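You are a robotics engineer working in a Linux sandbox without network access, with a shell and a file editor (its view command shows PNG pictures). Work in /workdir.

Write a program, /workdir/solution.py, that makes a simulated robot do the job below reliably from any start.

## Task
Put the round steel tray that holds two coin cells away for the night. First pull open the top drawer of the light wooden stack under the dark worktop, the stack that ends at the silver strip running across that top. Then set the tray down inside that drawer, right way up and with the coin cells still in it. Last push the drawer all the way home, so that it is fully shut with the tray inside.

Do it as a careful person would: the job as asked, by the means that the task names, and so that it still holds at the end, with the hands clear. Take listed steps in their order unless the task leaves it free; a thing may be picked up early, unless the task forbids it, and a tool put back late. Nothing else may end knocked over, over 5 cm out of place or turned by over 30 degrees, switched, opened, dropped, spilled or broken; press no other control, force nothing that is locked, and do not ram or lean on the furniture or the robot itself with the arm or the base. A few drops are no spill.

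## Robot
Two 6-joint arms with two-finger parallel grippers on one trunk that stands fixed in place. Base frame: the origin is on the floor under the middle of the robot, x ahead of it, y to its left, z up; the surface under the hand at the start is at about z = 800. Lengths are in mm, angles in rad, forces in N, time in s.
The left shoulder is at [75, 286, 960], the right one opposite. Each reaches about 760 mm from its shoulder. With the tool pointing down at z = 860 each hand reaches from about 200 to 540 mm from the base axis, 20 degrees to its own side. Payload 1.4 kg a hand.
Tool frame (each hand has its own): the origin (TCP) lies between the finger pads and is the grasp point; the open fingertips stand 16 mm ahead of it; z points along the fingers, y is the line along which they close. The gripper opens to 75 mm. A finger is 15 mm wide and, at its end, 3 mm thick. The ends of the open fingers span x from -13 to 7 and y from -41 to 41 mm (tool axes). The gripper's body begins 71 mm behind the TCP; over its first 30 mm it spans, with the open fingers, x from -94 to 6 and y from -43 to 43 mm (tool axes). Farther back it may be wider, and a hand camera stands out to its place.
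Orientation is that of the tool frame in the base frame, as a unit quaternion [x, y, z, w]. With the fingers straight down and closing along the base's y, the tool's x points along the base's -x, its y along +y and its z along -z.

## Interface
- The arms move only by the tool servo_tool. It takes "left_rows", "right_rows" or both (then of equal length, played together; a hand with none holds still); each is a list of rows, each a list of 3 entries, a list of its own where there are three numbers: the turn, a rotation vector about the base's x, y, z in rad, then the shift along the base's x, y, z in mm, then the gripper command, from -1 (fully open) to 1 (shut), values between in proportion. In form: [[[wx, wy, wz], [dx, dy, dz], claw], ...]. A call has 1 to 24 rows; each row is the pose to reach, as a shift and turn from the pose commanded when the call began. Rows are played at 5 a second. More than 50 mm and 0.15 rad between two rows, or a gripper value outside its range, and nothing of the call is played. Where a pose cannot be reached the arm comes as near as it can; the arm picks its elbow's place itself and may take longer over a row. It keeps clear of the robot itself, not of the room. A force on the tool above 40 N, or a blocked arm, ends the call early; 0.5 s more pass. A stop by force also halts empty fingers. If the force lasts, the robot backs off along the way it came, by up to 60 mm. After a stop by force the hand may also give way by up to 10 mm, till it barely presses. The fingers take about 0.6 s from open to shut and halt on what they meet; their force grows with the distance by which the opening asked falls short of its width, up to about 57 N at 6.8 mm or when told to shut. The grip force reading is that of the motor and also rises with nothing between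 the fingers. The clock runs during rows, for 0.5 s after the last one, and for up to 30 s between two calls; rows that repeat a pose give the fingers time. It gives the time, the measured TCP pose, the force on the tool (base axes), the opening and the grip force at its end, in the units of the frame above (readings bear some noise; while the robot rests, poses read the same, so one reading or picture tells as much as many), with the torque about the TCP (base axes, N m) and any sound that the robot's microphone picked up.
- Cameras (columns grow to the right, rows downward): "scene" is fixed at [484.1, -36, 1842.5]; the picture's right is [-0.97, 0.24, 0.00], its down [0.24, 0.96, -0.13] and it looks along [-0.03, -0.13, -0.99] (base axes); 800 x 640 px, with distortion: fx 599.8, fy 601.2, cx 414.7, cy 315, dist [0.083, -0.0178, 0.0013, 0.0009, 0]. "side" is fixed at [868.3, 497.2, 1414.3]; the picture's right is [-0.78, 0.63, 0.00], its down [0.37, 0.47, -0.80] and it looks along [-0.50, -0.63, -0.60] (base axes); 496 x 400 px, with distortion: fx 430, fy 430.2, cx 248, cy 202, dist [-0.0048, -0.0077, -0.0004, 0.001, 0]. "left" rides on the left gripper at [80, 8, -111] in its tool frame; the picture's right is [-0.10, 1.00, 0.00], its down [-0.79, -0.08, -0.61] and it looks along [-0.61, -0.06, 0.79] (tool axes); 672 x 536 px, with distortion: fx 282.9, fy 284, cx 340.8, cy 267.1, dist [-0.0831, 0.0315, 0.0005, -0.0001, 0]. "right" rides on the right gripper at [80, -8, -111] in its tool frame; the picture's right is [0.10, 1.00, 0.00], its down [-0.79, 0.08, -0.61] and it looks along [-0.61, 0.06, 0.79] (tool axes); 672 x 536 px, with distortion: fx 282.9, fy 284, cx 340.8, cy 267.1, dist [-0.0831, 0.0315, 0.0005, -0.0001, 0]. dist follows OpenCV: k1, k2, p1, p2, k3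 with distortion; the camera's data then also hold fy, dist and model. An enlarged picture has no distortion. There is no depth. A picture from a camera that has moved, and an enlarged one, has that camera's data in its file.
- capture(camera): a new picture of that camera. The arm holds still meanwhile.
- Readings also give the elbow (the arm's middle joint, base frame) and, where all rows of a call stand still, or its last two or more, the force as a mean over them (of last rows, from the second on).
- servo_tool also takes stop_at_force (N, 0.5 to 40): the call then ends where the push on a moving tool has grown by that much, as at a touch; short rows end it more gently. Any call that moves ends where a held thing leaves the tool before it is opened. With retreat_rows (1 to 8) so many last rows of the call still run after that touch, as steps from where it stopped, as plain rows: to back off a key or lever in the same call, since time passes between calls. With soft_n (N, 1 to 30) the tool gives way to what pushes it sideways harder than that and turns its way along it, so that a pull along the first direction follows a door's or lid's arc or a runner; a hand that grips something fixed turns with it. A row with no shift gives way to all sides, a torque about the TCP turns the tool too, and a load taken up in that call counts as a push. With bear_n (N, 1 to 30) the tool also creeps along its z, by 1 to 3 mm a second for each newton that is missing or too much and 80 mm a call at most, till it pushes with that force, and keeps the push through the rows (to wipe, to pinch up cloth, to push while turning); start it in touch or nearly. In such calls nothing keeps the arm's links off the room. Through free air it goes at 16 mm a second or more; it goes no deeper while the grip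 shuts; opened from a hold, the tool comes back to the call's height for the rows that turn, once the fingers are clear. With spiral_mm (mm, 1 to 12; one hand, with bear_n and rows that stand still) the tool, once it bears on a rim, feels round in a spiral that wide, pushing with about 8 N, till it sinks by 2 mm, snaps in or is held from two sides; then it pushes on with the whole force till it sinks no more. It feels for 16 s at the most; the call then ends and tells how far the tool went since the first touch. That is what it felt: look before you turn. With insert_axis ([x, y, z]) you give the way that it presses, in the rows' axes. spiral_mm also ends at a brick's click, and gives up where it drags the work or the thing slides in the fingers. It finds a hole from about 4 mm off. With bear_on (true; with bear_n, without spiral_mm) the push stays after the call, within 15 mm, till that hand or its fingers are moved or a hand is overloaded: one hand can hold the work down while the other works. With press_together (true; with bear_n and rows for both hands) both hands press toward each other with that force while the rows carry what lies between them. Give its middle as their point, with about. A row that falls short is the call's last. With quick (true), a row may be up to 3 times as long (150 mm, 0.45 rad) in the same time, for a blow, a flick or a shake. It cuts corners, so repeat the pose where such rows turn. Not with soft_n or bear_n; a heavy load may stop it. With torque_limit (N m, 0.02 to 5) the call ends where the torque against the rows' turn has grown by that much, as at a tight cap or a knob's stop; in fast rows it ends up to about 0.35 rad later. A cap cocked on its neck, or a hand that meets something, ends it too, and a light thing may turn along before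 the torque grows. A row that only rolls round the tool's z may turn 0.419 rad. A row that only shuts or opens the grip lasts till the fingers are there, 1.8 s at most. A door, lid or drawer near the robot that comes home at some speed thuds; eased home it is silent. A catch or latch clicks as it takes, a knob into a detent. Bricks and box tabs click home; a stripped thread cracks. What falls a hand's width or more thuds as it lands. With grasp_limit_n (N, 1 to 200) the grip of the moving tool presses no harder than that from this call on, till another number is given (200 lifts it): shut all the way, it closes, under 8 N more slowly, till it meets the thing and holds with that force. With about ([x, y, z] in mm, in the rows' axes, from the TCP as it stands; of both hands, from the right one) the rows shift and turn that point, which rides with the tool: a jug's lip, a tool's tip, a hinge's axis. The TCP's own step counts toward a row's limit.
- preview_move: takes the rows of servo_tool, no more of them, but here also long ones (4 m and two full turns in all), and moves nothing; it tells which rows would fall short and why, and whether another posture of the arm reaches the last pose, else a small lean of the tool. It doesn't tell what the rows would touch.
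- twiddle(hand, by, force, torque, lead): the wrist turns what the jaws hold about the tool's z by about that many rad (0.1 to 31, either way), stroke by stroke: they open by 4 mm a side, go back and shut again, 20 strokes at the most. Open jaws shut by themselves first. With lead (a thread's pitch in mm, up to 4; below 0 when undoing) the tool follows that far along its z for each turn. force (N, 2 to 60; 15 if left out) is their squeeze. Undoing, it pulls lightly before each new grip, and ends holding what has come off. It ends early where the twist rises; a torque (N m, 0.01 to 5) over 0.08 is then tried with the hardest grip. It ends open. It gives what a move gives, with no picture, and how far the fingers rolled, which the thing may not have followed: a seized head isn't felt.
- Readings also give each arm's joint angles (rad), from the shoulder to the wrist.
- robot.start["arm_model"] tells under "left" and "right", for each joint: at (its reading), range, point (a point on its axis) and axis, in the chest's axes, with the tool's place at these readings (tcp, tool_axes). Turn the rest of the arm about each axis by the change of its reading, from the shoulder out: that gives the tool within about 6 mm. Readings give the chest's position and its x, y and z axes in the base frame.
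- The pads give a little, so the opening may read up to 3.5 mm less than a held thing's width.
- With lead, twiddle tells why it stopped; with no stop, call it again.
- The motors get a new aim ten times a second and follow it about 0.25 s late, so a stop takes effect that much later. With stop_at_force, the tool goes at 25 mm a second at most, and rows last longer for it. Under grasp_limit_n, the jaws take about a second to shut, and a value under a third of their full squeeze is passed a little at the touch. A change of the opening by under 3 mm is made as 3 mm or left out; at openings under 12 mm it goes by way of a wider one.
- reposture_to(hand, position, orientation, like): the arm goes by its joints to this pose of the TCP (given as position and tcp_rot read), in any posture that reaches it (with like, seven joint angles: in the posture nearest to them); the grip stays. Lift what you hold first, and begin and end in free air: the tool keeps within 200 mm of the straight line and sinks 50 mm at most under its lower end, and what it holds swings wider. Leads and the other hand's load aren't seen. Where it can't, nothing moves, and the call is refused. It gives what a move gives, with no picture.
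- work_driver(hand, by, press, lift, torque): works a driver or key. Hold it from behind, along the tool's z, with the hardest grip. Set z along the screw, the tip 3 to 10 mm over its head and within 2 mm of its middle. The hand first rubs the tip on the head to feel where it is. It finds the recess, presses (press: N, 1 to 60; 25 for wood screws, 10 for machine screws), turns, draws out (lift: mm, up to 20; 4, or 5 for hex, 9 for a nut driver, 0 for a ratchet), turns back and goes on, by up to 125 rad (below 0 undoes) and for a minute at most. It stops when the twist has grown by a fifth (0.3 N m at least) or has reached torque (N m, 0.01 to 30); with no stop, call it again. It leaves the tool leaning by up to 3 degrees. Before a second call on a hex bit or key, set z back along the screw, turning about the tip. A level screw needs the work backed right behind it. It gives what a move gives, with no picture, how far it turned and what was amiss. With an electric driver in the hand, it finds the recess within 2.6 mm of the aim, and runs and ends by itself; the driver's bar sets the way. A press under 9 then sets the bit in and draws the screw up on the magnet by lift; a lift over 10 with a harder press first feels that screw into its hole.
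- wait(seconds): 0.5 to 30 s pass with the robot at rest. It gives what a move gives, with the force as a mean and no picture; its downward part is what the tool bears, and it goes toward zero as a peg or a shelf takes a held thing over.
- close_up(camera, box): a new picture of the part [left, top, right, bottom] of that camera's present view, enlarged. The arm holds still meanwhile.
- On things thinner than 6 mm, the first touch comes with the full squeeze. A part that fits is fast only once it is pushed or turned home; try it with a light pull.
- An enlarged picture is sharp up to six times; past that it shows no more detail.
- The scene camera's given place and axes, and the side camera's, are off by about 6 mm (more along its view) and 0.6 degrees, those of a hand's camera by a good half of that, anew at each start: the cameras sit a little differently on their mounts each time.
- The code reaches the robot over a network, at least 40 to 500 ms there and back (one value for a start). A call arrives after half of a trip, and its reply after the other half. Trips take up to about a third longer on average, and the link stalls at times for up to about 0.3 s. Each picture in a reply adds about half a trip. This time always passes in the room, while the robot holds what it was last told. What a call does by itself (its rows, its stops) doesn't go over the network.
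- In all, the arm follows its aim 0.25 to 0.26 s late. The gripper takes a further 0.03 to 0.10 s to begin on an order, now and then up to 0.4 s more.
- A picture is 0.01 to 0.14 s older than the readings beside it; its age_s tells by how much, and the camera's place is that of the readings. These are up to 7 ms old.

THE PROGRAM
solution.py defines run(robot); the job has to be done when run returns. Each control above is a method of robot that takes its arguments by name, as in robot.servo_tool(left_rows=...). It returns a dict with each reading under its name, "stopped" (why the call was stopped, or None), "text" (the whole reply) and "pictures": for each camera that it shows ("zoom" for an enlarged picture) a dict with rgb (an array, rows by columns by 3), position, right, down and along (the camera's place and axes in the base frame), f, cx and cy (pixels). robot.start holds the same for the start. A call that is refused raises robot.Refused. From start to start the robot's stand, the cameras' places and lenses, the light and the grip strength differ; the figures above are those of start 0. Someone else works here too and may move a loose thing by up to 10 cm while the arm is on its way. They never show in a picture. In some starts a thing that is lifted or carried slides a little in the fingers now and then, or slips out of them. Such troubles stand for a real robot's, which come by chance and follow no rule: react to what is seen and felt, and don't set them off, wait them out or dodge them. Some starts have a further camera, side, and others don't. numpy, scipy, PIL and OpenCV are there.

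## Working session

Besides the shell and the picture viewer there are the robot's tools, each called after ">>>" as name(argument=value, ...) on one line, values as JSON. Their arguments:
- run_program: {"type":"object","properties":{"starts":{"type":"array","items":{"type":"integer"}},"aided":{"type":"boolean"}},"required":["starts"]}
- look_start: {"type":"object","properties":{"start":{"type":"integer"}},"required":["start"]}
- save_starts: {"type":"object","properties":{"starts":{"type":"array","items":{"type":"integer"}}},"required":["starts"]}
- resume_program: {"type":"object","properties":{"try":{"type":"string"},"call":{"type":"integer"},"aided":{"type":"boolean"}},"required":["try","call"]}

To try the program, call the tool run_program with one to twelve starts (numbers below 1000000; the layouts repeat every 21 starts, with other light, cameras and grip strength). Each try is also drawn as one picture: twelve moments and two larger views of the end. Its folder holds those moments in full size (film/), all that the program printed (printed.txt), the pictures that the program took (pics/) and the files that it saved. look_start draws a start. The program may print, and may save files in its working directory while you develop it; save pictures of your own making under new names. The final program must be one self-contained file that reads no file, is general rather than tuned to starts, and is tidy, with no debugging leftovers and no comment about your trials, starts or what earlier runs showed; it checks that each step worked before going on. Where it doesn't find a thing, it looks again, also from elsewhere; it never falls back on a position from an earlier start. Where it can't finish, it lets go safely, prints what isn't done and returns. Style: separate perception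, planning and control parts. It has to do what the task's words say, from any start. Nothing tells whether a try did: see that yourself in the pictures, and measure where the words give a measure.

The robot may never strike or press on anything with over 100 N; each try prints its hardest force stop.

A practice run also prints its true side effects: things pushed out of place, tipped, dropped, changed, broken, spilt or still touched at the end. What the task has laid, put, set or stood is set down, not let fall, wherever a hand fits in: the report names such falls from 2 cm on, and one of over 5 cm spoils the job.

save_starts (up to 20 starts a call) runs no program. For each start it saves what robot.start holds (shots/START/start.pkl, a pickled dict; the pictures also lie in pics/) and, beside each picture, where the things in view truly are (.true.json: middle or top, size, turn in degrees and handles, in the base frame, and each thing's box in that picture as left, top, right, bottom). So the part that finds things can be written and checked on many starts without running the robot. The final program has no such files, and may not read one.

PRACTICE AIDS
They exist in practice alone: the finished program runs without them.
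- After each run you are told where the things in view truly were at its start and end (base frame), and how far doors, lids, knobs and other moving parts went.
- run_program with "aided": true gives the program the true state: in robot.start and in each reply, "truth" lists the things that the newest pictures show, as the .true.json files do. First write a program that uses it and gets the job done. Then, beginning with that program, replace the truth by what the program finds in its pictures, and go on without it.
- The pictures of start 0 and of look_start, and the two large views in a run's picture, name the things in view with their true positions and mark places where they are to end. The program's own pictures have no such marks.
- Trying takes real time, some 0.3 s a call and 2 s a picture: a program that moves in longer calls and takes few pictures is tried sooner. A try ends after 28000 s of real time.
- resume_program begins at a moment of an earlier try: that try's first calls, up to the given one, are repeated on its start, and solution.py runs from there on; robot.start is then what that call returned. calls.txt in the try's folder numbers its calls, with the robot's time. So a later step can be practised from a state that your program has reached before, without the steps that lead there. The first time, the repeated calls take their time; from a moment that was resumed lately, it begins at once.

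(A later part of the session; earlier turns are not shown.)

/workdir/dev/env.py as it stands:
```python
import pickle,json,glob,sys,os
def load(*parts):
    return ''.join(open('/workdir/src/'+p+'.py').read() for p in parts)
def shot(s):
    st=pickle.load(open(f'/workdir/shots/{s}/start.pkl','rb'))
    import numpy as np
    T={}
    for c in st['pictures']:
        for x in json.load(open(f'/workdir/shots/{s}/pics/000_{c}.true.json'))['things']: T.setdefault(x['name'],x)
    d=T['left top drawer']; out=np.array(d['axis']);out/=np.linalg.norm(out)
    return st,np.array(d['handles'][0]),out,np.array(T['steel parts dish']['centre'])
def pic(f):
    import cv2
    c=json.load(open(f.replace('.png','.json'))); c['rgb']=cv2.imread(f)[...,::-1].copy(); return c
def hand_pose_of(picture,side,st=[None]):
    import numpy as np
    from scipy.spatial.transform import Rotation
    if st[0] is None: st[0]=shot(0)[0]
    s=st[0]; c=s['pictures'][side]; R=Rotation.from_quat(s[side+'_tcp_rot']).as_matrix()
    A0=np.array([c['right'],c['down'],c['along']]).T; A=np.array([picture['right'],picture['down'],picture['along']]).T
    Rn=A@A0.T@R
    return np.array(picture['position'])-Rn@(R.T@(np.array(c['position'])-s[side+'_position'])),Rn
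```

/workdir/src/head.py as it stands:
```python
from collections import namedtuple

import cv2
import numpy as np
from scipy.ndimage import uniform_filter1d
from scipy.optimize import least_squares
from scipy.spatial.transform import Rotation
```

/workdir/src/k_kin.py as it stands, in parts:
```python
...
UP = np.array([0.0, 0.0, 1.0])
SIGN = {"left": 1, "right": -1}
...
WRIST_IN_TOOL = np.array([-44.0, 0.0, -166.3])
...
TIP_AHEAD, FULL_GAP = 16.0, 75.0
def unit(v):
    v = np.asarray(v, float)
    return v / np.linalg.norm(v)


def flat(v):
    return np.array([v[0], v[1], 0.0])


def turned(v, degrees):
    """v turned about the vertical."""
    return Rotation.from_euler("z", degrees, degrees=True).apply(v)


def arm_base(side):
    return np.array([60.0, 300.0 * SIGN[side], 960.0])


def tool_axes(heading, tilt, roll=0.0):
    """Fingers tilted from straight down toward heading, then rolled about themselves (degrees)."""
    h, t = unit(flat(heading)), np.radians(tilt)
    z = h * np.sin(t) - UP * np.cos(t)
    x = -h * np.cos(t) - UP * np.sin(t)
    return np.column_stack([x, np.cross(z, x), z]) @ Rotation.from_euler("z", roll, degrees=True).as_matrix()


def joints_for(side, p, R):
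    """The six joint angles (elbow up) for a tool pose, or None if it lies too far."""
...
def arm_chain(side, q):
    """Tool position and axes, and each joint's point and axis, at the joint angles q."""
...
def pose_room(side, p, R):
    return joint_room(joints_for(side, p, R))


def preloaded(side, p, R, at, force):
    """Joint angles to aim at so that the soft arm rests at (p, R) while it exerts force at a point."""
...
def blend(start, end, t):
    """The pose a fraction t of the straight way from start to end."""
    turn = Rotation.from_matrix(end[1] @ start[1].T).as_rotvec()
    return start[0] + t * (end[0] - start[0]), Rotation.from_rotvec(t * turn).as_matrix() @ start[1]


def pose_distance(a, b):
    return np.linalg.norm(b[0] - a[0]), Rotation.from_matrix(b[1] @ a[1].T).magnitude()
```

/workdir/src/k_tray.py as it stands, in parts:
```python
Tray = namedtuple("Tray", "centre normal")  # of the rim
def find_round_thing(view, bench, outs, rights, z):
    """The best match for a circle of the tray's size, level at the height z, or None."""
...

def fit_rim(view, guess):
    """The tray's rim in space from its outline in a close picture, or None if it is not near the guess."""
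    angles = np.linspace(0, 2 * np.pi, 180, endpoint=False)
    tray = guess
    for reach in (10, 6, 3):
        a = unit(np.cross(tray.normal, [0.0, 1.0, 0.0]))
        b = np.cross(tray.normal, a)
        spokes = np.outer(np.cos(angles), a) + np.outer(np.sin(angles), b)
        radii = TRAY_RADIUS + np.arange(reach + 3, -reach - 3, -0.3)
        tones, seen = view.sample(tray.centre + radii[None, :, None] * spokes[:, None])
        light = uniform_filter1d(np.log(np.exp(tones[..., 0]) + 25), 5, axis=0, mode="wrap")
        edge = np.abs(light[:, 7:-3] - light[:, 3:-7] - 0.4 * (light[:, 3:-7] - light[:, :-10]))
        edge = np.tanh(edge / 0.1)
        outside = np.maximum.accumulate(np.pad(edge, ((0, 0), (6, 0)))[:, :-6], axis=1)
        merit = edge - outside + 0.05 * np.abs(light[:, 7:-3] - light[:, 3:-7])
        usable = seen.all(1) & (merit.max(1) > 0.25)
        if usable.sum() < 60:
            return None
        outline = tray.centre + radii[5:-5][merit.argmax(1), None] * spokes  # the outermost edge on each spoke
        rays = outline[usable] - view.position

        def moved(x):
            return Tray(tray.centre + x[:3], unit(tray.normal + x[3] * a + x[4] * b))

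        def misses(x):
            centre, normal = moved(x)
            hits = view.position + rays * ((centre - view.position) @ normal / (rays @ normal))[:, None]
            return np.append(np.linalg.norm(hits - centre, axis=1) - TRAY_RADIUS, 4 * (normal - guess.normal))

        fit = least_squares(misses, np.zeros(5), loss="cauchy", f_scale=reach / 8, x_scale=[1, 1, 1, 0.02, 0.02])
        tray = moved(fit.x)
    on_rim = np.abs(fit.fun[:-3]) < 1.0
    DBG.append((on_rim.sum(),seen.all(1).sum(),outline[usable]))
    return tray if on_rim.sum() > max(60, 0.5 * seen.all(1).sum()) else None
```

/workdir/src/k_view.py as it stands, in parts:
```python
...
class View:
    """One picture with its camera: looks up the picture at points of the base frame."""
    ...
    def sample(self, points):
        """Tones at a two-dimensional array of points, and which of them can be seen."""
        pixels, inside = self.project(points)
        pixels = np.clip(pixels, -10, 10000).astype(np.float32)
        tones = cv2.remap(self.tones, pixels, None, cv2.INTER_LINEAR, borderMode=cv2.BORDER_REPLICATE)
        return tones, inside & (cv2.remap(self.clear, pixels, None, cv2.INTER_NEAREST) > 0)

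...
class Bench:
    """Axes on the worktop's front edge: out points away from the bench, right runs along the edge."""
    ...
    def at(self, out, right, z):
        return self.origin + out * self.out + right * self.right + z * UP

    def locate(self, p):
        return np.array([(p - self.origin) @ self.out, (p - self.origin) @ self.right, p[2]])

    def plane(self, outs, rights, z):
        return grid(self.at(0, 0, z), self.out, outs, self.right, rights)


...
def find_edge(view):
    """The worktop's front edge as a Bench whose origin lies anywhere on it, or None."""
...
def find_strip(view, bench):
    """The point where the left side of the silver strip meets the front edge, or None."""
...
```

```bash
cd /workdir/src; cat > k_const.py <<'E'

# The bench and the tray (mm); left and right as for someone who faces the bench.
WORKTOP_Z, WORKTOP_UNDERSIDE_Z, WORKTOP_DEPTH = 800.0, 769.0, 300.0
STRIP_FROM_MIDDLE = 190.0  # from the drawer's middle to the left side of the strip
LIP_Z, LIP_HEIGHT, LIP_OVERHANG = 749.0, 18.0, 14.4  # the pull along the top of the drawer's front
INNER_HALF_WIDTH, FRONT_THICKNESS, FLOOR_Z = 183.0, 45.0, 590.0
TRAY_RADIUS, TRAY_HEIGHT, TRAY_FLARE = 54.5, 30.0, 22.0  # the flare of its wall in degrees
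TRAY_WEIGHT = 3.3  # N
WANTED_OPENING = 335.0


E
python - <<'E'
s=open('k_tray.py').read()
old=s[s.index("        edge = np.abs(light[:, 7:-3]"):s.index("        if usable.sum() < 60")]
new='''        rise = light[:, 7:-3] - light[:, 3:-7]
        edge = rise - 0.4 * (light[:, 3:-7] - light[:, :-10])
        edge = np.tanh((np.maximum(edge, 0) if on_dark else np.abs(edge)) / 0.1)
        outside = np.maximum.accumulate(np.pad(edge, ((0, 0), (6, 0)))[:, :-6], axis=1)
        merit = edge - outside + 0.05 * np.abs(rise)
        wall = spokes * np.cos(np.radians(TRAY_FLARE + 8)) - tray.normal * np.sin(np.radians(TRAY_FLARE + 8))
        wall_shows = (wall * (view.position - tray.centre - TRAY_RADIUS * spokes)).sum(1) > 0
        seen = seen.all(1) & (on_dark | ~wall_shows)
        usable = seen & (merit.max(1) > 0.25)
'''
s=s.replace(old,new).replace("def fit_rim(view, guess):","def fit_rim(view, guess, on_dark):").replace("seen.all(1).sum()","seen.sum()").replace("usable.sum() < 60","usable.sum() < 50").replace("max(60, 0.5","max(50, 0.6")
s+='''def find_free_place(view, bench, out):
    """Where along the line at out the drawer's floor has most room: that right, and the room in mm."""
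    cell = 2.0
    outs, rights = np.arange(out - 100, out + 100, cell), np.arange(-INNER_HALF_WIDTH, INNER_HALF_WIDTH + 1, cell)
    tones, seen = view.sample(bench.plane(outs, rights, FLOOR_Z))
    if seen.mean() < 0.5:
        return 0.0, 0.0
    tones = cv2.GaussianBlur(tones, (0, 0), 1.0)
    slope = np.hypot(*(np.linalg.norm(cv2.Sobel(tones, -1, dx, 1 - dx) / 8, axis=-1) for dx in (0, 1)))
    tint = np.linalg.norm((tones - np.median(tones[seen], axis=0))[..., 1:], axis=-1)
    taken = (seen & ((slope > 0.045) | (tint > 0.3))).astype(np.uint8)
    _, labels, stats, _ = cv2.connectedComponentsWithStats(taken)
    taken[stats[labels, cv2.CC_STAT_AREA] < 12] = 0
    taken[:, [0, -1]] = 1
    # Distances along the drawer count more, since only the place across it is free to choose.
    squeezed = cv2.resize(1 - taken, None, fx=1, fy=1.5, interpolation=cv2.INTER_NEAREST)
    room = cell * cv2.distanceTransform(squeezed, cv2.DIST_L2, 5)[len(squeezed) // 2]
    DBG.append((tones,taken,seen,room))
    return rights[room.argmax()], room.max()


'''
open('k_tray.py','w').write(s)
E
cat > k_plan.py <<'E'
# ---------------------------------------------------------------- planning

Pull = namedtuple("Pull", "side right way yaw pitch")
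HELD_RIM = np.array([5.0, 50.5, 1.0])  # the TCP from the rim's centre: along the rim, toward it, and down


def park_pose(side):
    p = np.array([230.0, 480.0 * SIGN[side], 1000.0])
    return p, tool_axes(p - arm_base(side), 0)


def front_axes(bench, way, yaw, pitch):
    """Fingers toward the drawer's front, one above the other; way is 1 for a spot right of the arm, else -1."""
    return tool_axes(turned(-bench.out, -way * yaw), 90 + pitch, 90 * way)


def lower_tip(R, gap):
    """The lower fingertip in tool axes."""
    return np.array([0.0, -np.sign(R[2, 1]) * gap / 2, TIP_AHEAD])


def front_room(bench, side, R, right, outs):
    """The least room of the joints with the fingertips at these distances in front of the drawer."""
    places = [bench.at(out, right, LIP_Z) - R @ lower_tip(R, LIP_HEIGHT) for out in outs]
    if any((p + R @ WRIST_IN_TOOL)[0] < 220 for p in places):  # the robot's own trunk is there
        return -1.0
    return min(pose_room(side, p, R) for p in places)


def plan_pull(bench):
    """The arm, spot on the lip and lean of the hand with which the whole pull keeps one orientation."""
    options = []
    for side, right, yaw in product(SIGN, range(-150, 151, 30), (5, 0, -5, -10, -15)):
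        way = 1 if right > bench.locate(arm_base(side))[1] else -1
        if front_room(bench, side, front_axes(bench, way, 10, -8), right, (-35, 60)) < 0.05:
            continue
        for pitch in range(-4, -26, -2):
            R = front_axes(bench, way, yaw, pitch)
            if front_room(bench, side, R, right, np.linspace(-10, WANTED_OPENING + 25, 8)) > 0.05:
                options.append((pitch - 0.2 * abs(yaw) - 0.01 * abs(right), Pull(side, right, way, yaw, pitch)))
                break
    return max(options)[1] if options else None


def plan_push(bench, pull, opening):
    """The orientation with which the pulling arm can push the drawer all the way."""
    for pitch in range(-12, -46, -3):
        R = front_axes(bench, pull.way, 5, pitch)
        if front_room(bench, pull.side, R, pull.right, np.linspace(-30, opening + 25, 8)) > 0.08:
            return R
    return None


def rim_grasp(tray, heading, tilt, roll):
    """The pose that pinches the tray's wall on the near side, with the tray lying toward heading."""
    R = tool_axes(heading, tilt, roll)
    inward = unit(heading - (heading @ tray.normal) * tray.normal)
    return tray.centre + HELD_RIM[0] * R[:, 0] - HELD_RIM[1] * inward - HELD_RIM[2] * tray.normal, R


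def backed_off(pose, distance):
    return pose[0] - distance * pose[1][:, 2], pose[1]


def across_drawer(bench, side):
    """Heading across the drawer away from the arm, and the roll that has the camera on the bench's side."""
    heading = -np.sign(bench.locate(arm_base(side))[1]) * bench.right
    return heading, min((90, -90), key=lambda roll: tool_axes(heading, TRAY_FLARE, roll)[:, 0] @ bench.out)


def plan_grasp(side, tray, roll):
    """The rim grasp with the least tilt that the arm reaches, or None."""
    for tilt, swerve in product(np.arange(TRAY_FLARE, 59, 3), (0, 15, -15)):
        pose = rim_grasp(tray, turned(unit(flat(tray.centre - arm_base(side))), swerve), tilt, roll)
        if all(pose_room(side, *backed_off(pose, distance)) > 0.03 for distance in (0, 60)):
            return pose
    return None


def plan_place(bench, side, centre):
    """The rim grasp of a tray with its rim's centre there in the drawer, the hand lying along the drawer."""
    heading, roll = across_drawer(bench, side)
    for swerve in (0, 8, -8, 16, -16, 24, -24):
        p, R = rim_grasp(Tray(centre, UP), turned(heading, swerve), TRAY_FLARE, roll)
        if all(pose_room(side, p + rise * UP, R) > 0.08 for rise in (-10, 130, 260)):
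            return p, R
    return None


def drawer_middle(opening):
    """The out at which the hand has the same room toward the drawer's front and the worktop."""
    return (opening - FRONT_THICKNESS) / 2 + 8


def choose_carrier(bench, tray, opening):
    """The nearest arm that reaches both the tray and the inside of the drawer, or None."""
    inside = bench.at(drawer_middle(opening), 0, FLOOR_Z + TRAY_HEIGHT)
    for side in sorted(SIGN, key=lambda s: np.linalg.norm(tray.centre - arm_base(s))):
        if plan_grasp(side, tray, across_drawer(bench, side)[1]) and plan_place(bench, side, inside):
            return side
    return None


E
cat > k_arm.py <<'E'
# ---------------------------------------------------------------- control

class Trouble(Exception):
    """A step cannot be done."""


class Arm:
    """One arm. Keeps track of the commanded pose and turns absolute poses into rows."""

    def __init__(self, robot, side):
        self.robot, self.side, self.reading = robot, side, robot.start
        self.aim = self.sent = self.pose  # aim: where the tool is to rest; sent: that, allowing for the load
        self.load = None                  # a point in tool axes, and the force that the tool exerts there
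        self.opening = self.gap

    @property
    def pose(self):
        return (np.array(self.reading[f"{self.side}_position"], float),
                Rotation.from_quat(self.reading[f"{self.side}_tcp_rot"]).as_matrix())

    @property
    def gap(self):
        return float(self.reading[f"{self.side}_finger_gap"])

    def point(self, in_tool):
        p, R = self.pose
        return p + R @ in_tool

    def look(self):
        return View(self.robot.capture(camera=self.side)["pictures"][self.side], self.pose, self.gap)

    def _play(self, poses, **options):
        claw = float(np.clip(1 - 2 * self.opening / FULL_GAP, -1, 1))
        for first in range(0, len(poses), 24):
            chunk, (p0, R0) = poses[first:first + 24], self.sent
            rows = [[Rotation.from_matrix(R @ R0.T).as_rotvec().tolist(), (p - p0).tolist(), claw] for p, R in chunk]
            self.reading = self.robot.servo_tool(**{f"{self.side}_rows": rows}, **options)
            if self.reading["stopped"]:
                self.aim = self.sent = self.pose
                return False
            self.sent = chunk[-1]
        return True

    def line(self, p, R=None, step=30.0):
        """Straight to a pose at step mm a row; False if the robot stopped on the way."""
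        self.aim = goal = (p, self.aim[1] if R is None else R)
        if self.load is not None:
            q = preloaded(self.side, *goal, p + goal[1] @ self.load[0], self.load[1])
            goal = goal if q is None else arm_chain(self.side, q)[:2]
        distance, angle = pose_distance(self.sent, goal)
        count = max(1, int(np.ceil(max(distance / step, angle / min(0.13, step / 150)))))
        return self._play([blend(self.sent, goal, (i + 1) / count) for i in range(count)])

    def swing(self, p, R):
        """Through free air to a pose, evenly in the joints; False if the robot stopped on the way."""
        start, end = joints_for(self.side, *self.sent), joints_for(self.side, p, R)
        if start is None or end is None:
            return self.line(p, R)
        poses = [self.sent]
        fine = [arm_chain(self.side, start + t * (end - start))[:2] for t in np.linspace(0, 1, 120)]
        for pose, following in zip(fine, fine[1:] + [(p, R)]):
            distance, angle = pose_distance(poses[-1], following)
            if distance > 40 or angle > 0.13:
                poses.append(pose)
        self.aim = (p, R)
        return self._play(poses[1:] + [(p, R)])

    def settle(self, p, in_tool=np.zeros(3)):
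        """Takes up the lag of the soft joints, till the given point of the tool reads p."""
        for _ in range(2):
            error = p - self.point(in_tool)
            if not 2 < np.linalg.norm(error) < 45 or not self.line(self.aim[0] + error, step=10):
                break

    def reach(self, p, R, in_tool=np.zeros(3), step=30.0):
        """Brings a point of the tool straight and exactly to p."""
        arrived = self.line(p - R @ in_tool, R, step)
        if arrived:
            self.settle(p, in_tool)
        return arrived

    def feel(self, in_tool, direction, distance, lag=8.0, step=4.0):
        """Creeps along direction till that point of the tool stays behind; where it stands then, or None."""
        start = self.point(in_tool)
        for travel in np.arange(step, distance + lag + step, step):
            drift = self.point(in_tool) - start
            drift -= (drift @ direction) * direction
            moved = self.line(self.aim[0] + step * direction - 0.4 * np.clip(drift, -5, 5), step=step + 4)
            if not moved or travel - (self.point(in_tool) - start) @ direction > lag:
                return self.point(in_tool)
        return None

    def grip(self, opening, force=200):
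        self.opening = opening
        for _ in range(2):
            before = self.gap
            self._play([self.sent] * 3, grasp_limit_n=force)
            if abs(self.gap - opening) < 1 or abs(self.gap - before) < 0.5:
                break


E
cat > k_job.py <<'E'
class Job:
    """The steps of the job, each with its check."""

    def __init__(self, robot):
        self.robot = robot
        self.arms = {side: Arm(robot, side) for side in SIGN}
        self.cameras = [name for name in ("scene", "side") if name in robot.start["pictures"]]
        self.bench = self.pull = None
        self.opening = 0.0

    # -- looking around

    def park(self, arm):
        arm.load = None
        p, R = arm.pose
        if p[2] < 880:
            arm.line(flat(p) + 890 * UP, R)
        arm.swing(*park_pose(arm.side))

    def fixed_views(self):
        for name in self.cameras:
            yield View(self.robot.capture(camera=name)["pictures"][name])

    def survey(self):
        edge = None
        for view in self.fixed_views():
            edge = edge or find_edge(view)
            corner = edge and find_strip(view, edge)
            if corner is not None:
                self.bench = Bench(corner - STRIP_FROM_MIDDLE * edge.right, edge.out)
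                return
        raise Trouble("the worktop and its silver strip were not found")

    def locate_tray(self):
        for view in self.fixed_views():
            tray = find_round_thing(view, self.bench, (-330, 0), (-450, 350), WORKTOP_Z + TRAY_HEIGHT)
            if tray:
                return tray
        return None

    # -- the drawer

    def open_drawer(self):
        self.pull = plan_pull(self.bench)
        note('pull',self.pull)
        if self.pull is None:
            raise Trouble("the drawer is out of reach")
        arm = self.arms[self.pull.side]
        arm.swing(self.bench.at(150, self.pull.right, 860), front_axes(self.bench, self.pull.way, 10, -25))
        lip_z = LIP_Z
        for attempt in range(6):
            if self.opening < 40:
                lip_z = self.ease_out(arm, LIP_Z + (0, -11, 11)[attempt % 3])
            if lip_z is not None and self.pull_out(arm, lip_z):
                self.park(arm)
                return
        raise Trouble("the drawer could not be pulled open")

    def ease_out(self, arm, lip_z):
        """The lip lies flush under the worktop, so no finger fits over it. The jaws take worktop and lip
        together, lightly, and draw back: the lower finger brings the drawer out by a fingertip's length.
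        Returns the height at which the lip was felt, or None."""
        bench, right = self.bench, self.pull.right
        R = front_axes(bench, self.pull.way, 10, -8)
        tip, height = lower_tip(R, FULL_GAP), lip_z - 12
        arm.opening = FULL_GAP
        arm.line(bench.at(60, right, height) - R @ tip, R)
        arm.reach(bench.at(25, right, height), R, tip)
        face = arm.feel(tip, -bench.out, 80)
        rep(arm,self,'face',tip)
        if face is None:
            raise Trouble("the drawer's front was not felt where it was seen")
        face_out = bench.locate(face)[0]
        span = WORKTOP_Z - LIP_Z
        tip = lower_tip(R, span)
        arm.line(bench.at(face_out - 2, right, lip_z - 3) - R @ tip, R, step=5)
        arm.grip(0, 25)
        rep(arm,self,'clamp',tip)
        felt_z = None
        if abs(arm.gap - span) < 6:
            start = arm.point(tip)
            felt_z = start[2]
            self.bench = bench = Bench(bench.at(face_out + LIP_OVERHANG - self.opening, 0, 0), bench.out)
            arm.load = (tip, 4 * bench.out)
            drawn = 0.0
            for lead in (8, 12, 4, 4, 4, 4, 4, 4, 4):
                moved = arm.line(arm.aim[0] + lead * bench.out, step=2)
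                drawn = (arm.point(tip) - start) @ bench.out
                rep(arm,self,'draw',tip)
                if not moved or drawn > 17 or arm.gap < span - 6:
                    break
            self.opening = max(self.opening, np.clip(drawn - 4, 0, LIP_OVERHANG))
            arm.load = None
            arm.line(*arm.pose, step=4)
        arm.grip(FULL_GAP)
        arm.line(arm.aim[0] - 9 * UP, step=5)
        arm.line(arm.aim[0] + 35 * bench.out, step=10)
        rep(arm,self,'eased',tip)
        return felt_z

    def pull_out(self, arm, lip_z):
        """Pinches the lip and pulls; True if the drawer is far enough out."""
        bench, right = self.bench, self.pull.right
        R = front_axes(bench, self.pull.way, self.pull.yaw, self.pull.pitch)
        arm.opening = LIP_HEIGHT + 22
        tip, face_out = lower_tip(R, arm.opening), self.opening - LIP_OVERHANG
        arm.line(bench.at(face_out + 45, right, lip_z - 11) - R @ tip, R, step=15)
        arm.reach(bench.at(face_out + 25, right, lip_z - 11), R, tip, step=10)
        arm.line(arm.aim[0] - 26 * bench.out, step=5)
        rep(arm,self,'in',tip)
        arm.grip(0)
        tip = lower_tip(R, LIP_HEIGHT)
        rep(arm,self,'pinch',tip)
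        offset = self.opening - bench.locate(arm.point(tip))[0]
        arm.load = (tip, 4 * bench.out)
        moved = True
        while moved and abs(arm.gap - LIP_HEIGHT - 1) < 5 and self.opening < WANTED_OPENING - 6:
            stroke = min(WANTED_OPENING - self.opening, 20 + self.opening / 2, 70)
            moved = arm.line(arm.point(tip) + stroke * bench.out - R @ tip, R, step=8)
            before, self.opening = self.opening, bench.locate(arm.point(tip))[0] + offset
            moved = moved and self.opening > before + 0.2 * stroke
            rep(arm,self,'pull',tip)
        held = abs(arm.gap - LIP_HEIGHT - 1) < 5
        arm.load = None
        arm.line(arm.pose[0], R, step=5)
        arm.grip(LIP_HEIGHT + 26)
        arm.line(arm.aim[0] + 25 * bench.out + 4 * UP, step=8)
        rep(arm,self,'let go',tip)
        return held and self.opening > WANTED_OPENING - 25

    def shut_drawer(self):
        bench, right = self.bench, self.pull.right
        arm, R = self.arms[self.pull.side], plan_push(bench, self.pull, self.opening)
        if R is None:
            raise Trouble("the drawer's front is out of reach")
        tip, height = lower_tip(R, 0), LIP_Z - 30
        arm.opening = 0
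        arm.swing(bench.at(self.opening + 35, right, 860) - R @ tip, R)
        arm.line(bench.at(self.opening + 35, right, height) - R @ tip, R, step=20)
        arm.reach(bench.at(self.opening + 10, right, height), R, tip, step=10)
        rep(arm,self,'prepush',tip)
        for out in np.linspace(self.opening, 10, 5)[1:]:
            moved = arm.line(bench.at(out, right, height - 5) - R @ tip, R, step=9)
            rep(arm,self,'push',tip)
            if not moved:
                break
        face = arm.feel(tip, -bench.out, 60, lag=12, step=3)
        rep(arm,self,'home',tip)
        arm.line(arm.aim[0] + 90 * bench.out, step=15)
        self.park(arm)
        if face is None or bench.locate(face)[0] + LIP_OVERHANG > 8:
            raise Trouble("the drawer did not go all the way home")
        self.opening = 0.0

    # -- the tray

    def choose_place(self, arm):
        bench, out = self.bench, drawer_middle(self.opening)
        p, R = plan_place(bench, arm.side, bench.at(out, 0, FLOOR_Z + TRAY_HEIGHT))
        arm.opening = FULL_GAP
        arm.swing(bench.at(out, 0, 900), R)
        arm.line(bench.at(out, 0, 810), R)
        right, room = find_free_place(arm.look(), bench, out)
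        note('free',right,room)
        arm.line(bench.at(out, 0, 920), R)
        place = plan_place(bench, arm.side, bench.at(out, right, FLOOR_Z + TRAY_HEIGHT))
        if room < TRAY_RADIUS or place is None:
            raise Trouble("no free place for the tray was seen in the drawer")
        return place

    def sight_tray(self, arm, tray, spread):
        view, (out, right, z) = arm.look(), self.bench.locate(tray.centre)
        rough = find_round_thing(view, self.bench, (out - spread, out + spread), (right - spread, right + spread), z)
        fine = rough and fit_rim(view, rough, True)
        note('sight',rough,fine); rep(arm,self,'sight')
        return fine or rough

    def pick_tray(self, arm, tray):
        roll = across_drawer(self.bench, arm.side)[1]
        arm.opening = 40
        for look, distance in enumerate((150, 60, 60, 60, 60)):
            grasp = plan_grasp(arm.side, tray, roll)
            if grasp is None:
                return False
            p, R = backed_off(grasp, distance)
            if look == 0:
                arm.swing(p, R)
            else:
                arm.reach(p, R, step=20)
            before, tray = tray, self.sight_tray(arm, tray, 130)
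            if tray is None:
                return False
            if look > 0 and np.linalg.norm(tray.centre - before.centre) < 10:
                break
        else:
            return False
        grasp = plan_grasp(arm.side, tray, roll) or grasp
        arm.reach(*backed_off(grasp, 28), step=10)
        arm.line(arm.aim[0] + 28 * grasp[1][:, 2], step=7)
        rep(arm,self,'at rim')
        arm.grip(0)
        rep(arm,self,'closed')
        return self.holds_tray(arm)

    def holds_tray(self, arm):
        return 1.0 < arm.gap < 12

    def held_tray(self, arm, on_dark):
        """The tray's rim in tool axes, as the hand's camera sees it, or None."""
        p, R = arm.pose
        toward = np.sign(R[2, 1])
        flare = np.radians(TRAY_FLARE)
        inward, normal = np.array([0, toward * np.cos(flare), np.sin(flare)]), np.array([0, toward * np.sin(flare), -np.cos(flare)])
        centre = HELD_RIM @ np.array([[-1.0, 0, 0], inward, normal])
        tray = fit_rim(arm.look(), Tray(p + R @ centre, R @ normal), on_dark)
        note('held',centre,normal,tray and ((tray.centre - p) @ R, tray.normal @ R))
        return Tray(centre, normal)

    def carry_tray(self, arm, place):
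        p, R = arm.pose
        held = self.held_tray(arm, True)
        arm.load = (held.centre, TRAY_WEIGHT * UP)
        level = tool_axes(flat(R[:, 2]), TRAY_FLARE, across_drawer(self.bench, arm.side)[1])
        lifted = flat(p) + (WORKTOP_Z + TRAY_HEIGHT + 35) * UP
        ok = arm.line(lifted, level, step=8); rep(arm,self,'lift')
        self.held_tray(arm, True)
        ok = ok and arm.reach(flat(place[0]) + lifted[2] * UP, place[1], step=18); rep(arm,self,'over')
        self.held_tray(arm, False)
        ok = ok and arm.reach(place[0] + 110 * UP, place[1], step=18); rep(arm,self,'down')
        ok = ok and arm.reach(place[0] + 25 * UP, place[1], step=12); rep(arm,self,'down')
        self.held_tray(arm, False)
        if not ok or not self.holds_tray(arm):
            return False
        rest = arm.feel(np.zeros(3), -UP, 50, lag=12, step=5); rep(arm,self,'rest')
        arm.load = None
        arm.line(arm.pose[0] - 8 * UP, step=4); rep(arm,self,'unload')
        arm.grip(30); rep(arm,self,'open')
        arm.line(*backed_off((arm.pose[0], place[1]), 60), step=10); rep(arm,self,'away')
        arm.line(place[0] + 110 * UP, step=20)
        view=arm.look()
        out,right,_=self.bench.locate(place[0])
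        rough=find_round_thing(view,self.bench,(out-100,out+100),(right-150,right+150),FLOOR_Z+TRAY_HEIGHT)
        note('placed',rough,DBG[-1],rough and fit_rim(view,rough,False))
        return True

    def stow_tray(self):
        place = None
        for _ in range(4):
            tray = self.locate_tray()
            side = tray and choose_carrier(self.bench, tray, self.opening)
            if not side:
                continue
            arm = self.arms[side]
            place = place or self.choose_place(arm)
            done = self.pick_tray(arm, tray) and self.carry_tray(arm, place)
            if not done:
                arm.grip(40)
            self.park(arm)
            if done:
                return
        raise Trouble("the tray could not be set into the drawer")


def run(robot):
    job = Job(robot)
    try:
        for arm in job.arms.values():
            job.park(arm)
        job.survey()
        job.open_drawer()
        job.stow_tray()
        job.shut_drawer()
    except (Trouble, robot.Refused) as trouble:
        print("Not done:", trouble)
E
cat > ../dev/dbg.py <<'E'
import pickle
np.set_printoptions(precision=1, suppress=True, linewidth=200)
DBG=[]
def things(r):
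    t=r.get('truth') or []; return t['things'] if isinstance(t,dict) else t
def tr(r,name): return [x for x in things(r) if x['name']==name]
def note(*a): print('    #',*[str(x).replace('array','') for x in a])
def rep(arm,job,tag,tip=np.zeros(3)):
    b=job.bench; r=arm.reading; F=np.array(r[arm.side+'_contact_force'])
    q=joints_for(arm.side,*arm.sent); je=None if q is None else np.round(1000*(np.array(r[arm.side+'_joint angles'])[[0,1,3,4,5,6]]-q)).astype(int)
    print('%-7s %5.1f'%(tag,r['time_s']),'aim',b.locate(arm.aim[0]+arm.aim[1]@tip),'at',b.locate(arm.point(tip)),'F',np.array([F@b.out,F@b.right,F[2]]),'gap',arm.gap,r[arm.side+'_grasp_force'],'je',je,'op %.0f'%job.opening,
      [x['now'] for x in tr(r,'left top drawer') if 'now' in x],[(b.locate(np.array(x['centre'])).round().tolist(),x['tilt']) for x in tr(r,'steel parts dish')],r['stopped'] or '',r.get('sound') or '')
_pl=Arm._play
def _play(self,poses,**o):
    ok=_pl(self,poses,**o)
    t=self.reading['text']
    if not ok or 'short' in t or 'sound' in t.lower(): print('    !',self.side,self.reading['time_s'],self.reading['stopped'],'|',[l for l in t.split('\n') if 'short' in l or 'sound' in l.lower()])
    return ok
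Arm._play=_play
E
sed -i 's/^from collections import namedtuple/from collections import namedtuple\nfrom itertools import product/' head.py
cat > ../dev/build.sh <<'E'
cd /workdir/src; cat head.py k_const.py k_kin.py k_view.py k_tray.py k_plan.py k_arm.py k_job.py ../dev/dbg.py $1 > ../solution.py
E
sh ../dev/build.sh; cd ..; cat > /tmp/t4.py <<'E'
import sys,time; sys.path.insert(0,'/workdir/dev')
from env import *
exec(open('/workdir/solution.py').read())
for s in range(3):
    st,H,out,D=shot(s); b=Bench(H+3*out,out); t=time.time(); D[2]=830
    p=plan_pull(b); print(p,time.time()-t, np.degrees(np.arcsin(plan_push(b,p,335)[2,2])))
    side=choose_carrier(b,Tray(D,UP),335); print(side,across_drawer(b,side))
    for r in (0,50,80,100):
        pl=plan_place(b,side,b.at(drawer_middle(335),r,620)); print(r,pl and (b.locate(pl[0]),joints_for(side,*pl)*57.3))
    for d in (0,10,30,60,100):
        g=plan_grasp(side,Tray(D+unit(flat(D-arm_base(side)))*d,UP),across_drawer(b,side)[1]); print(d,g and (np.degrees(np.arccos(-g[1][2,2])),pose_room(side,*backed_off(g,150))))
E
python /tmp/t4.py
```

```text
Pull(side='left', right=-150, way=-1, yaw=-10, pitch=-10) 0.2256014347076416 -21.000000000000007
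right (array([ 0.7,  0.7, -0. ]), -90)
0 (array([148. ,  50.5, 619. ]), array([ 38.2,  62.6, 113. , -17.4,  87.5, -96.3]))
50 (array([148. , 100.5, 619. ]), array([ 37.1,  60.1, 125.8, -27.6,  87.1, -97.3]))
80 (array([148. , 130.5, 619. ]), array([ 36.3,  59.5, 132.8, -34.1,  86.8, -98.1]))
100 (array([148. , 150.5, 619. ]), array([ 35.6,  59.5, 137.3, -38.5,  86.5, -98.7]))
0 (np.float64(21.999999999999996), np.float64(0.2752185228214659))
10 (np.float64(21.999999999999996), np.float64(0.20956986607164413))
30 (np.float64(27.999999999999996), np.float64(0.44405173688848926))
60 (np.float64(34.00000000000001), np.float64(0.2323912149074947))
100 (np.float64(46.0), np.float64(0.2516961767397756))
Pull(side='right', right=150, way=1, yaw=-5, pitch=-4) 0.11878395080566406 -12.000000000000007
left (array([ 0.7, -0.7,  0. ]), 90)
0 (array([148. , -50.5, 619. ]), array([ 45.9,  72.4,  83. ,   2.6,  90.3, -89.2]))
50 (array([148. ,  -0.5, 619. ]), array([ 45.8,  81.4,  61. ,  15.6,  90.3, -89.3]))
80 (array([141. ,  30.7, 619. ]), array([ 44. ,  88.9,  44.1,  25.2,  86.7, -98.4]))
100 None
0 (np.float64(21.999999999999996), np.float64(0.5116853898322593))
10 (np.float64(21.999999999999996), np.float64(0.468355414135649))
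30 (np.float64(21.999999999999996), np.float64(0.25958073421865197))
60 (np.float64(27.999999999999996), np.float64(0.4317597310072037))
100 (np.float64(37.0), np.float64(0.2352836673274381))
Pull(side='left', right=-150, way=-1, yaw=-15, pitch=-6) 0.11196422576904297 -21.000000000000007
right (array([ 0.7,  0.7, -0. ]), -90)
0 (array([148. ,  50.5, 619. ]), array([ 46.1,  62.4, 113.7, -18.1,  90.4, -89. ]))
50 (array([148. , 100.5, 619. ]), array([ 46.3,  60. , 126.5, -28.5,  90.5, -88.8]))
80 (array([148. , 130.5, 619. ]), array([ 46.4,  59.5, 133.6, -35.1,  90.5, -88.7]))
100 (array([148. , 150.5, 619. ]), array([ 46.5,  59.6, 138.1, -39.7,  90.6, -88.6]))
0 (np.float64(21.999999999999996), np.float64(0.5116853898322593))
10 (np.float64(21.999999999999996), np.float64(0.468355414135649))
30 (np.float64(21.999999999999996), np.float64(0.25958073421865197))
60 (np.float64(27.999999999999996), np.float64(0.4317597310072037))
100 (np.float64(37.0), np.float64(0.2352836673274381))
```

>>> run_program(starts=[0,1,2], aided=true)

```text
start 0: the program ran to its end; ended at 208 s after 143 calls; force stops 2, the hardest at 40 N; side effects: none; picture: runs/016_start0/film.png
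truly, at the start (base frame, mm): left top drawer middle [687.0, -260.0, 635.0], slid to 0.0 (shut 0.0, open 360.0); steel parts dish middle [707.0, -212.0, 815.0], turned -135.0 degrees; cooling fan middle [370.0, -826.0, 814.0], turned to -0.0 degrees (shut 0.0, open 360.0); usb board middle [516.0, -762.0, 803.0], turned 84.0 degrees
truly, at the end (base frame, mm): left top drawer middle [687.0, -260.0, 635.0], slid to -0.0 (shut 0.0, open 360.0); steel parts dish middle [689.0, -265.0, 605.0], turned -92.0 degrees; cooling fan middle [370.0, -826.0, 814.0], turned to -0.0 degrees (shut 0.0, open 360.0)
truly, parts that move: left top drawer slides from 0 (shut) to 360 (open) mm: 0 at the start, 0 to 321.9 on the way, -0 at the end; cooling fan turns from 0 (shut) to 360 (open) degrees: -0 at the start, -0 to -0 on the way, -0 at the end; far left top drawer slides from 0 (shut) to 360 (open) mm: 0 at the start, 0 to 0 on the way, 0 at the end; left second drawer slides from 0 (shut) to 360 (open) mm: 0 at the start, 0 to 0 on the way, 0 at the end; old laptop lid turns from 0 (shut) to 130 (open) degrees: -0 at the start, -0 to -0 on the way, -0 at the end
.8 je [ 3 10  4 48 -7  0] op 334 [321.9] [([153.0, 16.0, 709.0], 4)]  
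down    147.6 aim [146.7  69.  640.8] at [147.3  69.  644.6] F [1.6 4.  2.4] gap 3.2 56.5 je [ 3  6 24 40 -5 -1] op 334 [321.9] [([152.0, 18.0, 623.0], 5)]  
    # held [ -5.  -47.2  18. ] [ 0.  -0.4 -0.9] (([ -7.8, -50.2,  20.2]), ([ 0. , -0.4, -0.9]))
rest    154.1 aim [147.7  75.6 605.8] at [146.2  63.4 624.3] F [ 1.3  6.7 13. ] gap 3.2 57.3 je [  1 -35  17  58  -7  -2] op 334 [321.8] [([150.0, 11.0, 607.0], 3)]  
unload  155.3 aim [146.2  63.4 616.3] at [146.6  62.8 624.6] F [ 1.3  7.3 10.8] gap 3.5 57.1 je [ -2 -28  25  -8  -6  -8] op 334 [321.8] [([150.0, 10.0, 606.0], 3)]  
open    156.8 aim [146.2  63.4 616.3] at [146.5  60.4 622.3] F [-0.   1.3  2.9] gap 30.4 0.0 je [ -2 -18  11  -6  -9  -8] op 334 [321.8] [([149.0, 11.0, 605.0], 0)]  
away    158.9 aim [146.5  82.8 677.9] at [147.8  83.  674.1] F [ 0.2 -2.6 -3.1] gap 30.4 0.0 je [ -1  13   2 -20  -6  -4] op 334 [321.8] [([149.0, 11.0, 605.0], 0)]  
    # placed Tray(centre=([460.2, -26.9, 620. ]), normal=([0., 0., 1.])) 0.49640214 Tray(centre=([458.7, -30.7, 629.1]), normal=([ 0. , -0.1,  1. ]))
prepush 178.5 aim [ 341.2 -152.5  730.5] at [ 343.6 -150.3  719.5] F [ 0.2 -1.9  0.6] gap 0.0 42.2 je [  8  -1   2  58  31 -10] op 334 [321.8] [([149.0, 11.0, 605.0], 0)]  
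push    181.4 aim [ 252.6 -150.   714. ] at [ 255.5 -153.3  715.4] F [5.5 0.3 4.4] gap 0.0 42.3 je [ -5 -14  18   1  16 -12] op 334 [264.5] [([92.0, 10.0, 605.0], 0)]  
push    183.9 aim [ 171.8 -150.   714. ] at [ 175.5 -154.2  713.2] F [7.1 1.6 6.4] gap 0.0 42.2 je [ -4 -15  18  14  21 -12] op 334 [184.8] [([12.0, 10.0, 605.0], 0)]  
push    186.4 aim [  90.9 -150.   714. ] at [  94.4 -155.4  713.7] F [7.6 1.5 5.4] gap 0.0 42.1 je [ -7 -13  16  10  14 -12] op 334 [104.4] [([-69.0, 10.0, 605.0], 0)]  
push    188.9 aim [  10. -150.  714.] at [  12.1 -156.6  714.2] F [12.5  3.1  6.4] gap 0.0 41.4 je [ -8 -14   8  19  11 -11] op 334 [23.3] [([-150.0, 10.0, 605.0], 0)]  
    ! left 199.6 stopped in row 1 (left hand): the force on the tool passed its limit at 40 N (the readings are from after the stop); the commanded pose is now the measured one | []
home    199.6 aim [ -14.9 -155.7  712. ] at [ -14.9 -155.7  712. ] F [11.4  5.3  6. ] gap 0.0 0.2 je [-1 -1  5 -3  1  0] op 334 [-0.0] [([-173.0, 9.0, 605.0], 0)] stopped in row 1 (left hand): the force on the tool passed its limit at 40 N (the readings are from after the stop); the commanded pose is now the measured one

start 1: the program ran to its end; ended at 222 s after 153 calls; force stops 0; side effects: none; picture: runs/016_start1/film.png
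truly, at the start (base frame, mm): left top drawer middle [720.0, 156.0, 635.0], slid to 0.0 (shut 0.0, open 360.0); steel parts dish middle [672.0, 177.0, 815.0], turned -45.0 degrees; 480 GB drive middle [498.0, 654.0, 805.0], turned -41.0 degrees; 8 GB memory module middle [417.0, 728.0, 803.0], turned -51.0 degrees; far left top drawer middle [390.0, 486.0, 635.0], slid to 0.0 (shut 0.0, open 360.0); antistatic pad middle [523.0, 679.0, 801.0], turned -45.0 degrees; used 120 GB drive middle [587.0, 580.0, 805.0], turned 41.0 degrees; laptop battery pack middle [557.0, 741.0, 811.0], turned -43.0 degrees
truly, at the end (base frame, mm): left top drawer middle [720.0, 156.0, 635.0], slid to -0.0 (shut 0.0, open 360.0); steel parts dish middle [729.0, 120.0, 605.0], turned -82.0 degrees; 8 GB memory module middle [417.0, 728.0, 803.0], turned -51.0 degrees; 480 GB drive middle [498.0, 654.0, 805.0], turned -41.0 degrees; far left top drawer middle [390.0, 486.0, 635.0], slid to 0.0 (shut 0.0, open 360.0); antistatic pad middle [523.0, 679.0, 801.0], turned -45.0 degrees; used 120 GB drive middle [587.0, 580.0, 805.0], turned 41.0 degrees
truly, parts that move: left top drawer slides from 0 (shut) to 360 (open) mm: 0 at the start, 0 to 315.3 on the way, -0 at the end; far left top drawer slides from 0 (shut) to 360 (open) mm: 0 at the start, 0 to 0 on the way, 0 at the end; left second drawer slides from 0 (shut) to 360 (open) mm: 0 at the start, 0 to 0 on the way, 0 at the end
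    156.4 aim [147.2 -10.3 856.1] at [147.3  -7.9 863.6] F [-0.2  1.5 -1. ] gap 3.2 58.1 je [  0  11  14  44 -14   9] op 334 [315.3] [([147.0, 40.0, 847.0], 3)]  
    # held [-5.  47.2 18. ] [ 0.   0.4 -0.9] (([-8.3, 45.9, 18.6]), ([-0. ,  0.4, -0.9]))
down    159.8 aim [146.7 -12.8 718.6] at [148.   -7.  729.1] F [ 0.1 -0.1 -0.5] gap 3.2 58.1 je [  3   6  12  44 -12  10] op 334 [315.3] [([146.0, 41.0, 713.0], 3)]  
down    162.6 aim [146.8  -7.8 637.4] at [148.   -7.  643.8] F [ 0.9 -6.3  0.3] gap 3.2 57.9 je [  3   3  32  37 -10  10] op 334 [315.3] [([147.0, 40.0, 627.0], 3)]  
    # held [-5.  47.2 18. ] [ 0.   0.4 -0.9] (([-5.3, 39.9,  9.9]), ([-0.1,  0.3, -0.9]))
rest    168.4 aim [146.1 -11.8 602.4] at [149.   -0.2 621.7] F [ 0.3 -0.3  3.6] gap 3.2 57.9 je [  5 -15  14  52  -9  11] op 334 [315.2] [([147.0, 47.0, 607.0], 3)]  
unload  169.9 aim [149.   -0.2 613.7] at [149.5   0.2 622.1] F [  0.  -12.1   9. ] gap 3.2 58.6 je [  0 -21   3  28  -2   2] op 334 [315.2] [([146.0, 48.0, 607.0], 3)]  
open    172.1 aim [149.   -0.2 613.7] at [150.5   0.6 623. ] F [ 0.   0.1 -0.2] gap 30.3 0.1 je [  2 -23   3  30  -2   2] op 334 [315.2] [([146.0, 48.0, 605.0], 0)]  
away    174.1 aim [150.5 -21.9 678.6] at [150.2 -24.3 670.4] F [-0.4 -0.8 -1.1] gap 30.3 0.2 je [ -1  22 -12   5  -4  -5] op 334 [315.2] [([146.0, 48.0, 605.0], 0)]  
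    # placed Tray(centre=([ 499.8, -115.7,  620. ]), normal=([0., 0., 1.])) 0.6012117 Tray(centre=([ 500.5, -114.4,  621.8]), normal=([0. , 0.1, 1. ]))
prepush 192.0 aim [341.2 149.1 715.2] at [343.1 150.2 718.7] F [3.  0.1 5.5] gap 0.0 44.3 je [ -8 -11   1  13 -13  -6] op 334 [315.2] [([146.0, 48.0, 605.0], 0)]  
push    194.6 aim [252.7 150.  714. ] at [259.4 150.7 720.2] F [ 6.1 -0.9  4.9] gap 0.0 44.9 je [-21 -14  15  -6 -35  -2] op 334 [267.3] [([98.0, 48.0, 605.0], 0)]  
push    197.0 aim [171.8 150.  714. ] at [177.1 151.4 720.5] F [ 6.5 -1.3  6.9] gap 0.0 44.7 je [-17 -11  11 -15 -31  -1] op 334 [186.8] [([17.0, 48.0, 605.0], 0)]  
push    199.5 aim [ 90.9 150.  714. ] at [ 97.7 152.7 721.8] F [ 8.  -3.7  6.5] gap 0.0 44.6 je [-20 -15  18 -16 -40  -4] op 334 [108.8] [([-61.0, 49.0, 605.0], 0)]  
push    201.9 aim [ 10. 150. 714.] at [ 15.2 153.8 722.5] F [ 9.5 -3.3  6.2] gap 0.0 44.5 je [-17 -16  17 -16 -35  -2] op 334 [27.5] [([-142.0, 48.0, 605.0], 0)]  
home    214.0 aim [-35.  147.5 715.6] at [-16.2 154.  720.9] F [22.  -4.5  9.2] gap 0.0 44.1 je [ -49  -13   26  -14 -129   -2] op 334 [-0.0] [([-169.0, 49.0, 605.0], 0)]

start 2: the program ran to its end; ended at 210 s after 127 calls; force stops 1, the hardest at 40 N; side effects: none; picture: runs/016_start2/film.png
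truly, at the start (base frame, mm): left top drawer middle [651.0, -225.0, 635.0], slid to 0.0 (shut 0.0, open 360.0); steel parts dish middle [672.0, -177.0, 815.0], turned -135.0 degrees; cooling fan middle [335.0, -791.0, 814.0], turned to -0.0 degrees (shut 0.0, open 360.0); usb board middle [480.0, -727.0, 803.0], turned 84.0 degrees; clock battery middle [434.0, -806.0, 819.0], turned -130.0 degrees; clock battery lead middle [425.0, -835.0, 818.0]; opened laptop middle [288.0, -897.0, 814.0], turned -130.0 degrees
truly, at the end (base frame, mm): left top drawer middle [651.0, -225.0, 635.0], slid to -0.0 (shut 0.0, open 360.0); steel parts dish middle [634.0, -243.0, 605.0], turned -99.0 degrees; cooling fan middle [335.0, -791.0, 814.0], turned to -0.0 degrees (shut 0.0, open 360.0); usb board middle [480.0, -727.0, 803.0], turned 84.0 degrees; clock battery middle [434.0, -806.0, 819.0], turned -130.0 degrees; opened laptop middle [288.0, -897.0, 814.0], turned -130.0 degrees
truly, parts that move: left top drawer slides from 0 (shut) to 360 (open) mm: 0 at the start, 0 to 327.6 on the way, -0 at the end; cooling fan turns from 0 (shut) to 360 (open) degrees: -0 at the start, -0 to -0 on the way, -0 at the end; far left top drawer slides from 0 (shut) to 360 (open) mm: 0 at the start, 0 to 0 on the way, 0 at the end; left second drawer slides from 0 (shut) to 360 (open) mm: 0 at the start, 0 to 0 on the way, 0 at the end; old laptop lid turns from 0 (shut) to 130 (open) degrees: -0 at the start, -0 to -0 on the way, -0 at the end
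.5 50.1 je [  4   6   7  51 -11  12] op 334 [327.6] [([161.0, 33.0, 721.0], 1)]  
down    137.9 aim [146.6  86.3 641.6] at [148.1  86.5 644.9] F [-0.8  1.7 -1.1] gap 4.5 49.8 je [ 4  6 18 46 -8 12] op 334 [327.6] [([159.0, 34.0, 636.0], 1)]  
    # held [ -5.  -47.2  18. ] [ 0.  -0.4 -0.9] (([ -4.8, -41.1,  12.3]), ([-0. , -0.4, -0.9]))
rest    149.0 aim [147.   88.1 591.6] at [147.8  85.2 611.4] F [ 1.8 13.7 21.9] gap 4.6 49.4 je [  4 -53  46  66  -6  13] op 334 [327.5] [([158.0, 33.0, 605.0], 0)]  
unload  151.1 aim [147.8  85.2 603.4] at [149.   84.8 612. ] F [ 0.4  6.1 10.4] gap 4.6 50.2 je [  6 -30  23  -2   6   6] op 334 [327.5] [([158.0, 32.0, 605.0], 0)]  
open    152.7 aim [147.8  85.2 603.4] at [148.1  81.7 609.7] F [-0.2  2.3  2.6] gap 29.6 0.1 je [  4 -18   8  -2   6   4] op 334 [327.5] [([158.0, 32.0, 605.0], 0)]  
away    155.0 aim [148.1 104.2 665.3] at [147.4 104.7 662.5] F [ 0.5 -2.8 -4.5] gap 29.6 0.0 je [  1  12  -4 -10   4   1] op 334 [327.5] [([158.0, 32.0, 605.0], 0)]  
    # placed Tray(centre=([398.3, -19.9, 620. ]), normal=([0., 0., 1.])) 0.55669165 Tray(centre=([399.8, -16.9, 614.7]), normal=([ 0.1, -0. ,  1. ]))
prepush 175.3 aim [ 343.3 -150.3  717.1] at [ 343.3 -149.9  718.6] F [ 1.2 -0.9  3.3] gap 0.0 38.8 je [-1 -6  2  1 -5 -2] op 334 [327.5] [([158.0, 32.0, 605.0], 0)]  
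push    178.4 aim [ 252.9 -150.   714. ] at [ 257.1 -150.   717.5] F [ 4.7 -0.   4. ] gap 0.0 38.7 je [-12  -7  13 -10 -18  -3] op 334 [267.3] [([98.0, 33.0, 605.0], 0)]  
push    181.0 aim [ 172. -150.  714.] at [ 176.3 -149.5  717.5] F [5.  1.  4.3] gap 0.0 38.9 je [-10 -11  17  -6 -23  -4] op 334 [187.5] [([18.0, 33.0, 605.0], 0)]  
push    183.7 aim [  91. -150.  714.] at [  94.5 -148.9  718.2] F [7.9 2.4 4.3] gap 0.0 38.6 je [ -8 -11  15  -8 -25  -1] op 334 [106.4] [([-63.0, 34.0, 605.0], 0)]  
push    186.4 aim [  10. -150.  714.] at [  12.6 -147.7  719. ] F [9.  2.9 5.5] gap 0.0 38.2 je [ -8 -14  13  -1 -36  -2] op 334 [25.1] [([-144.0, 33.0, 605.0], 0)]  
    ! left 201.4 stopped in row 1 (left hand): the force on the tool passed its limit at 40 N (the readings are from after the stop); the commanded pose is now the measured one | []
home    201.4 aim [ -11.5 -141.3  716.5] at [ -11.5 -141.3  716.5] F [3.3 1.5 0.6] gap 0.0 0.2 je [ 0  0  1 -3  1  2] op 334 [-0.0] [([-169.0, 34.0, 605.0], 0)] stopped in row 1 (left hand): the force on the tool passed its limit at 40 N (the readings are from after the stop); the commanded pose is now the measured one
```

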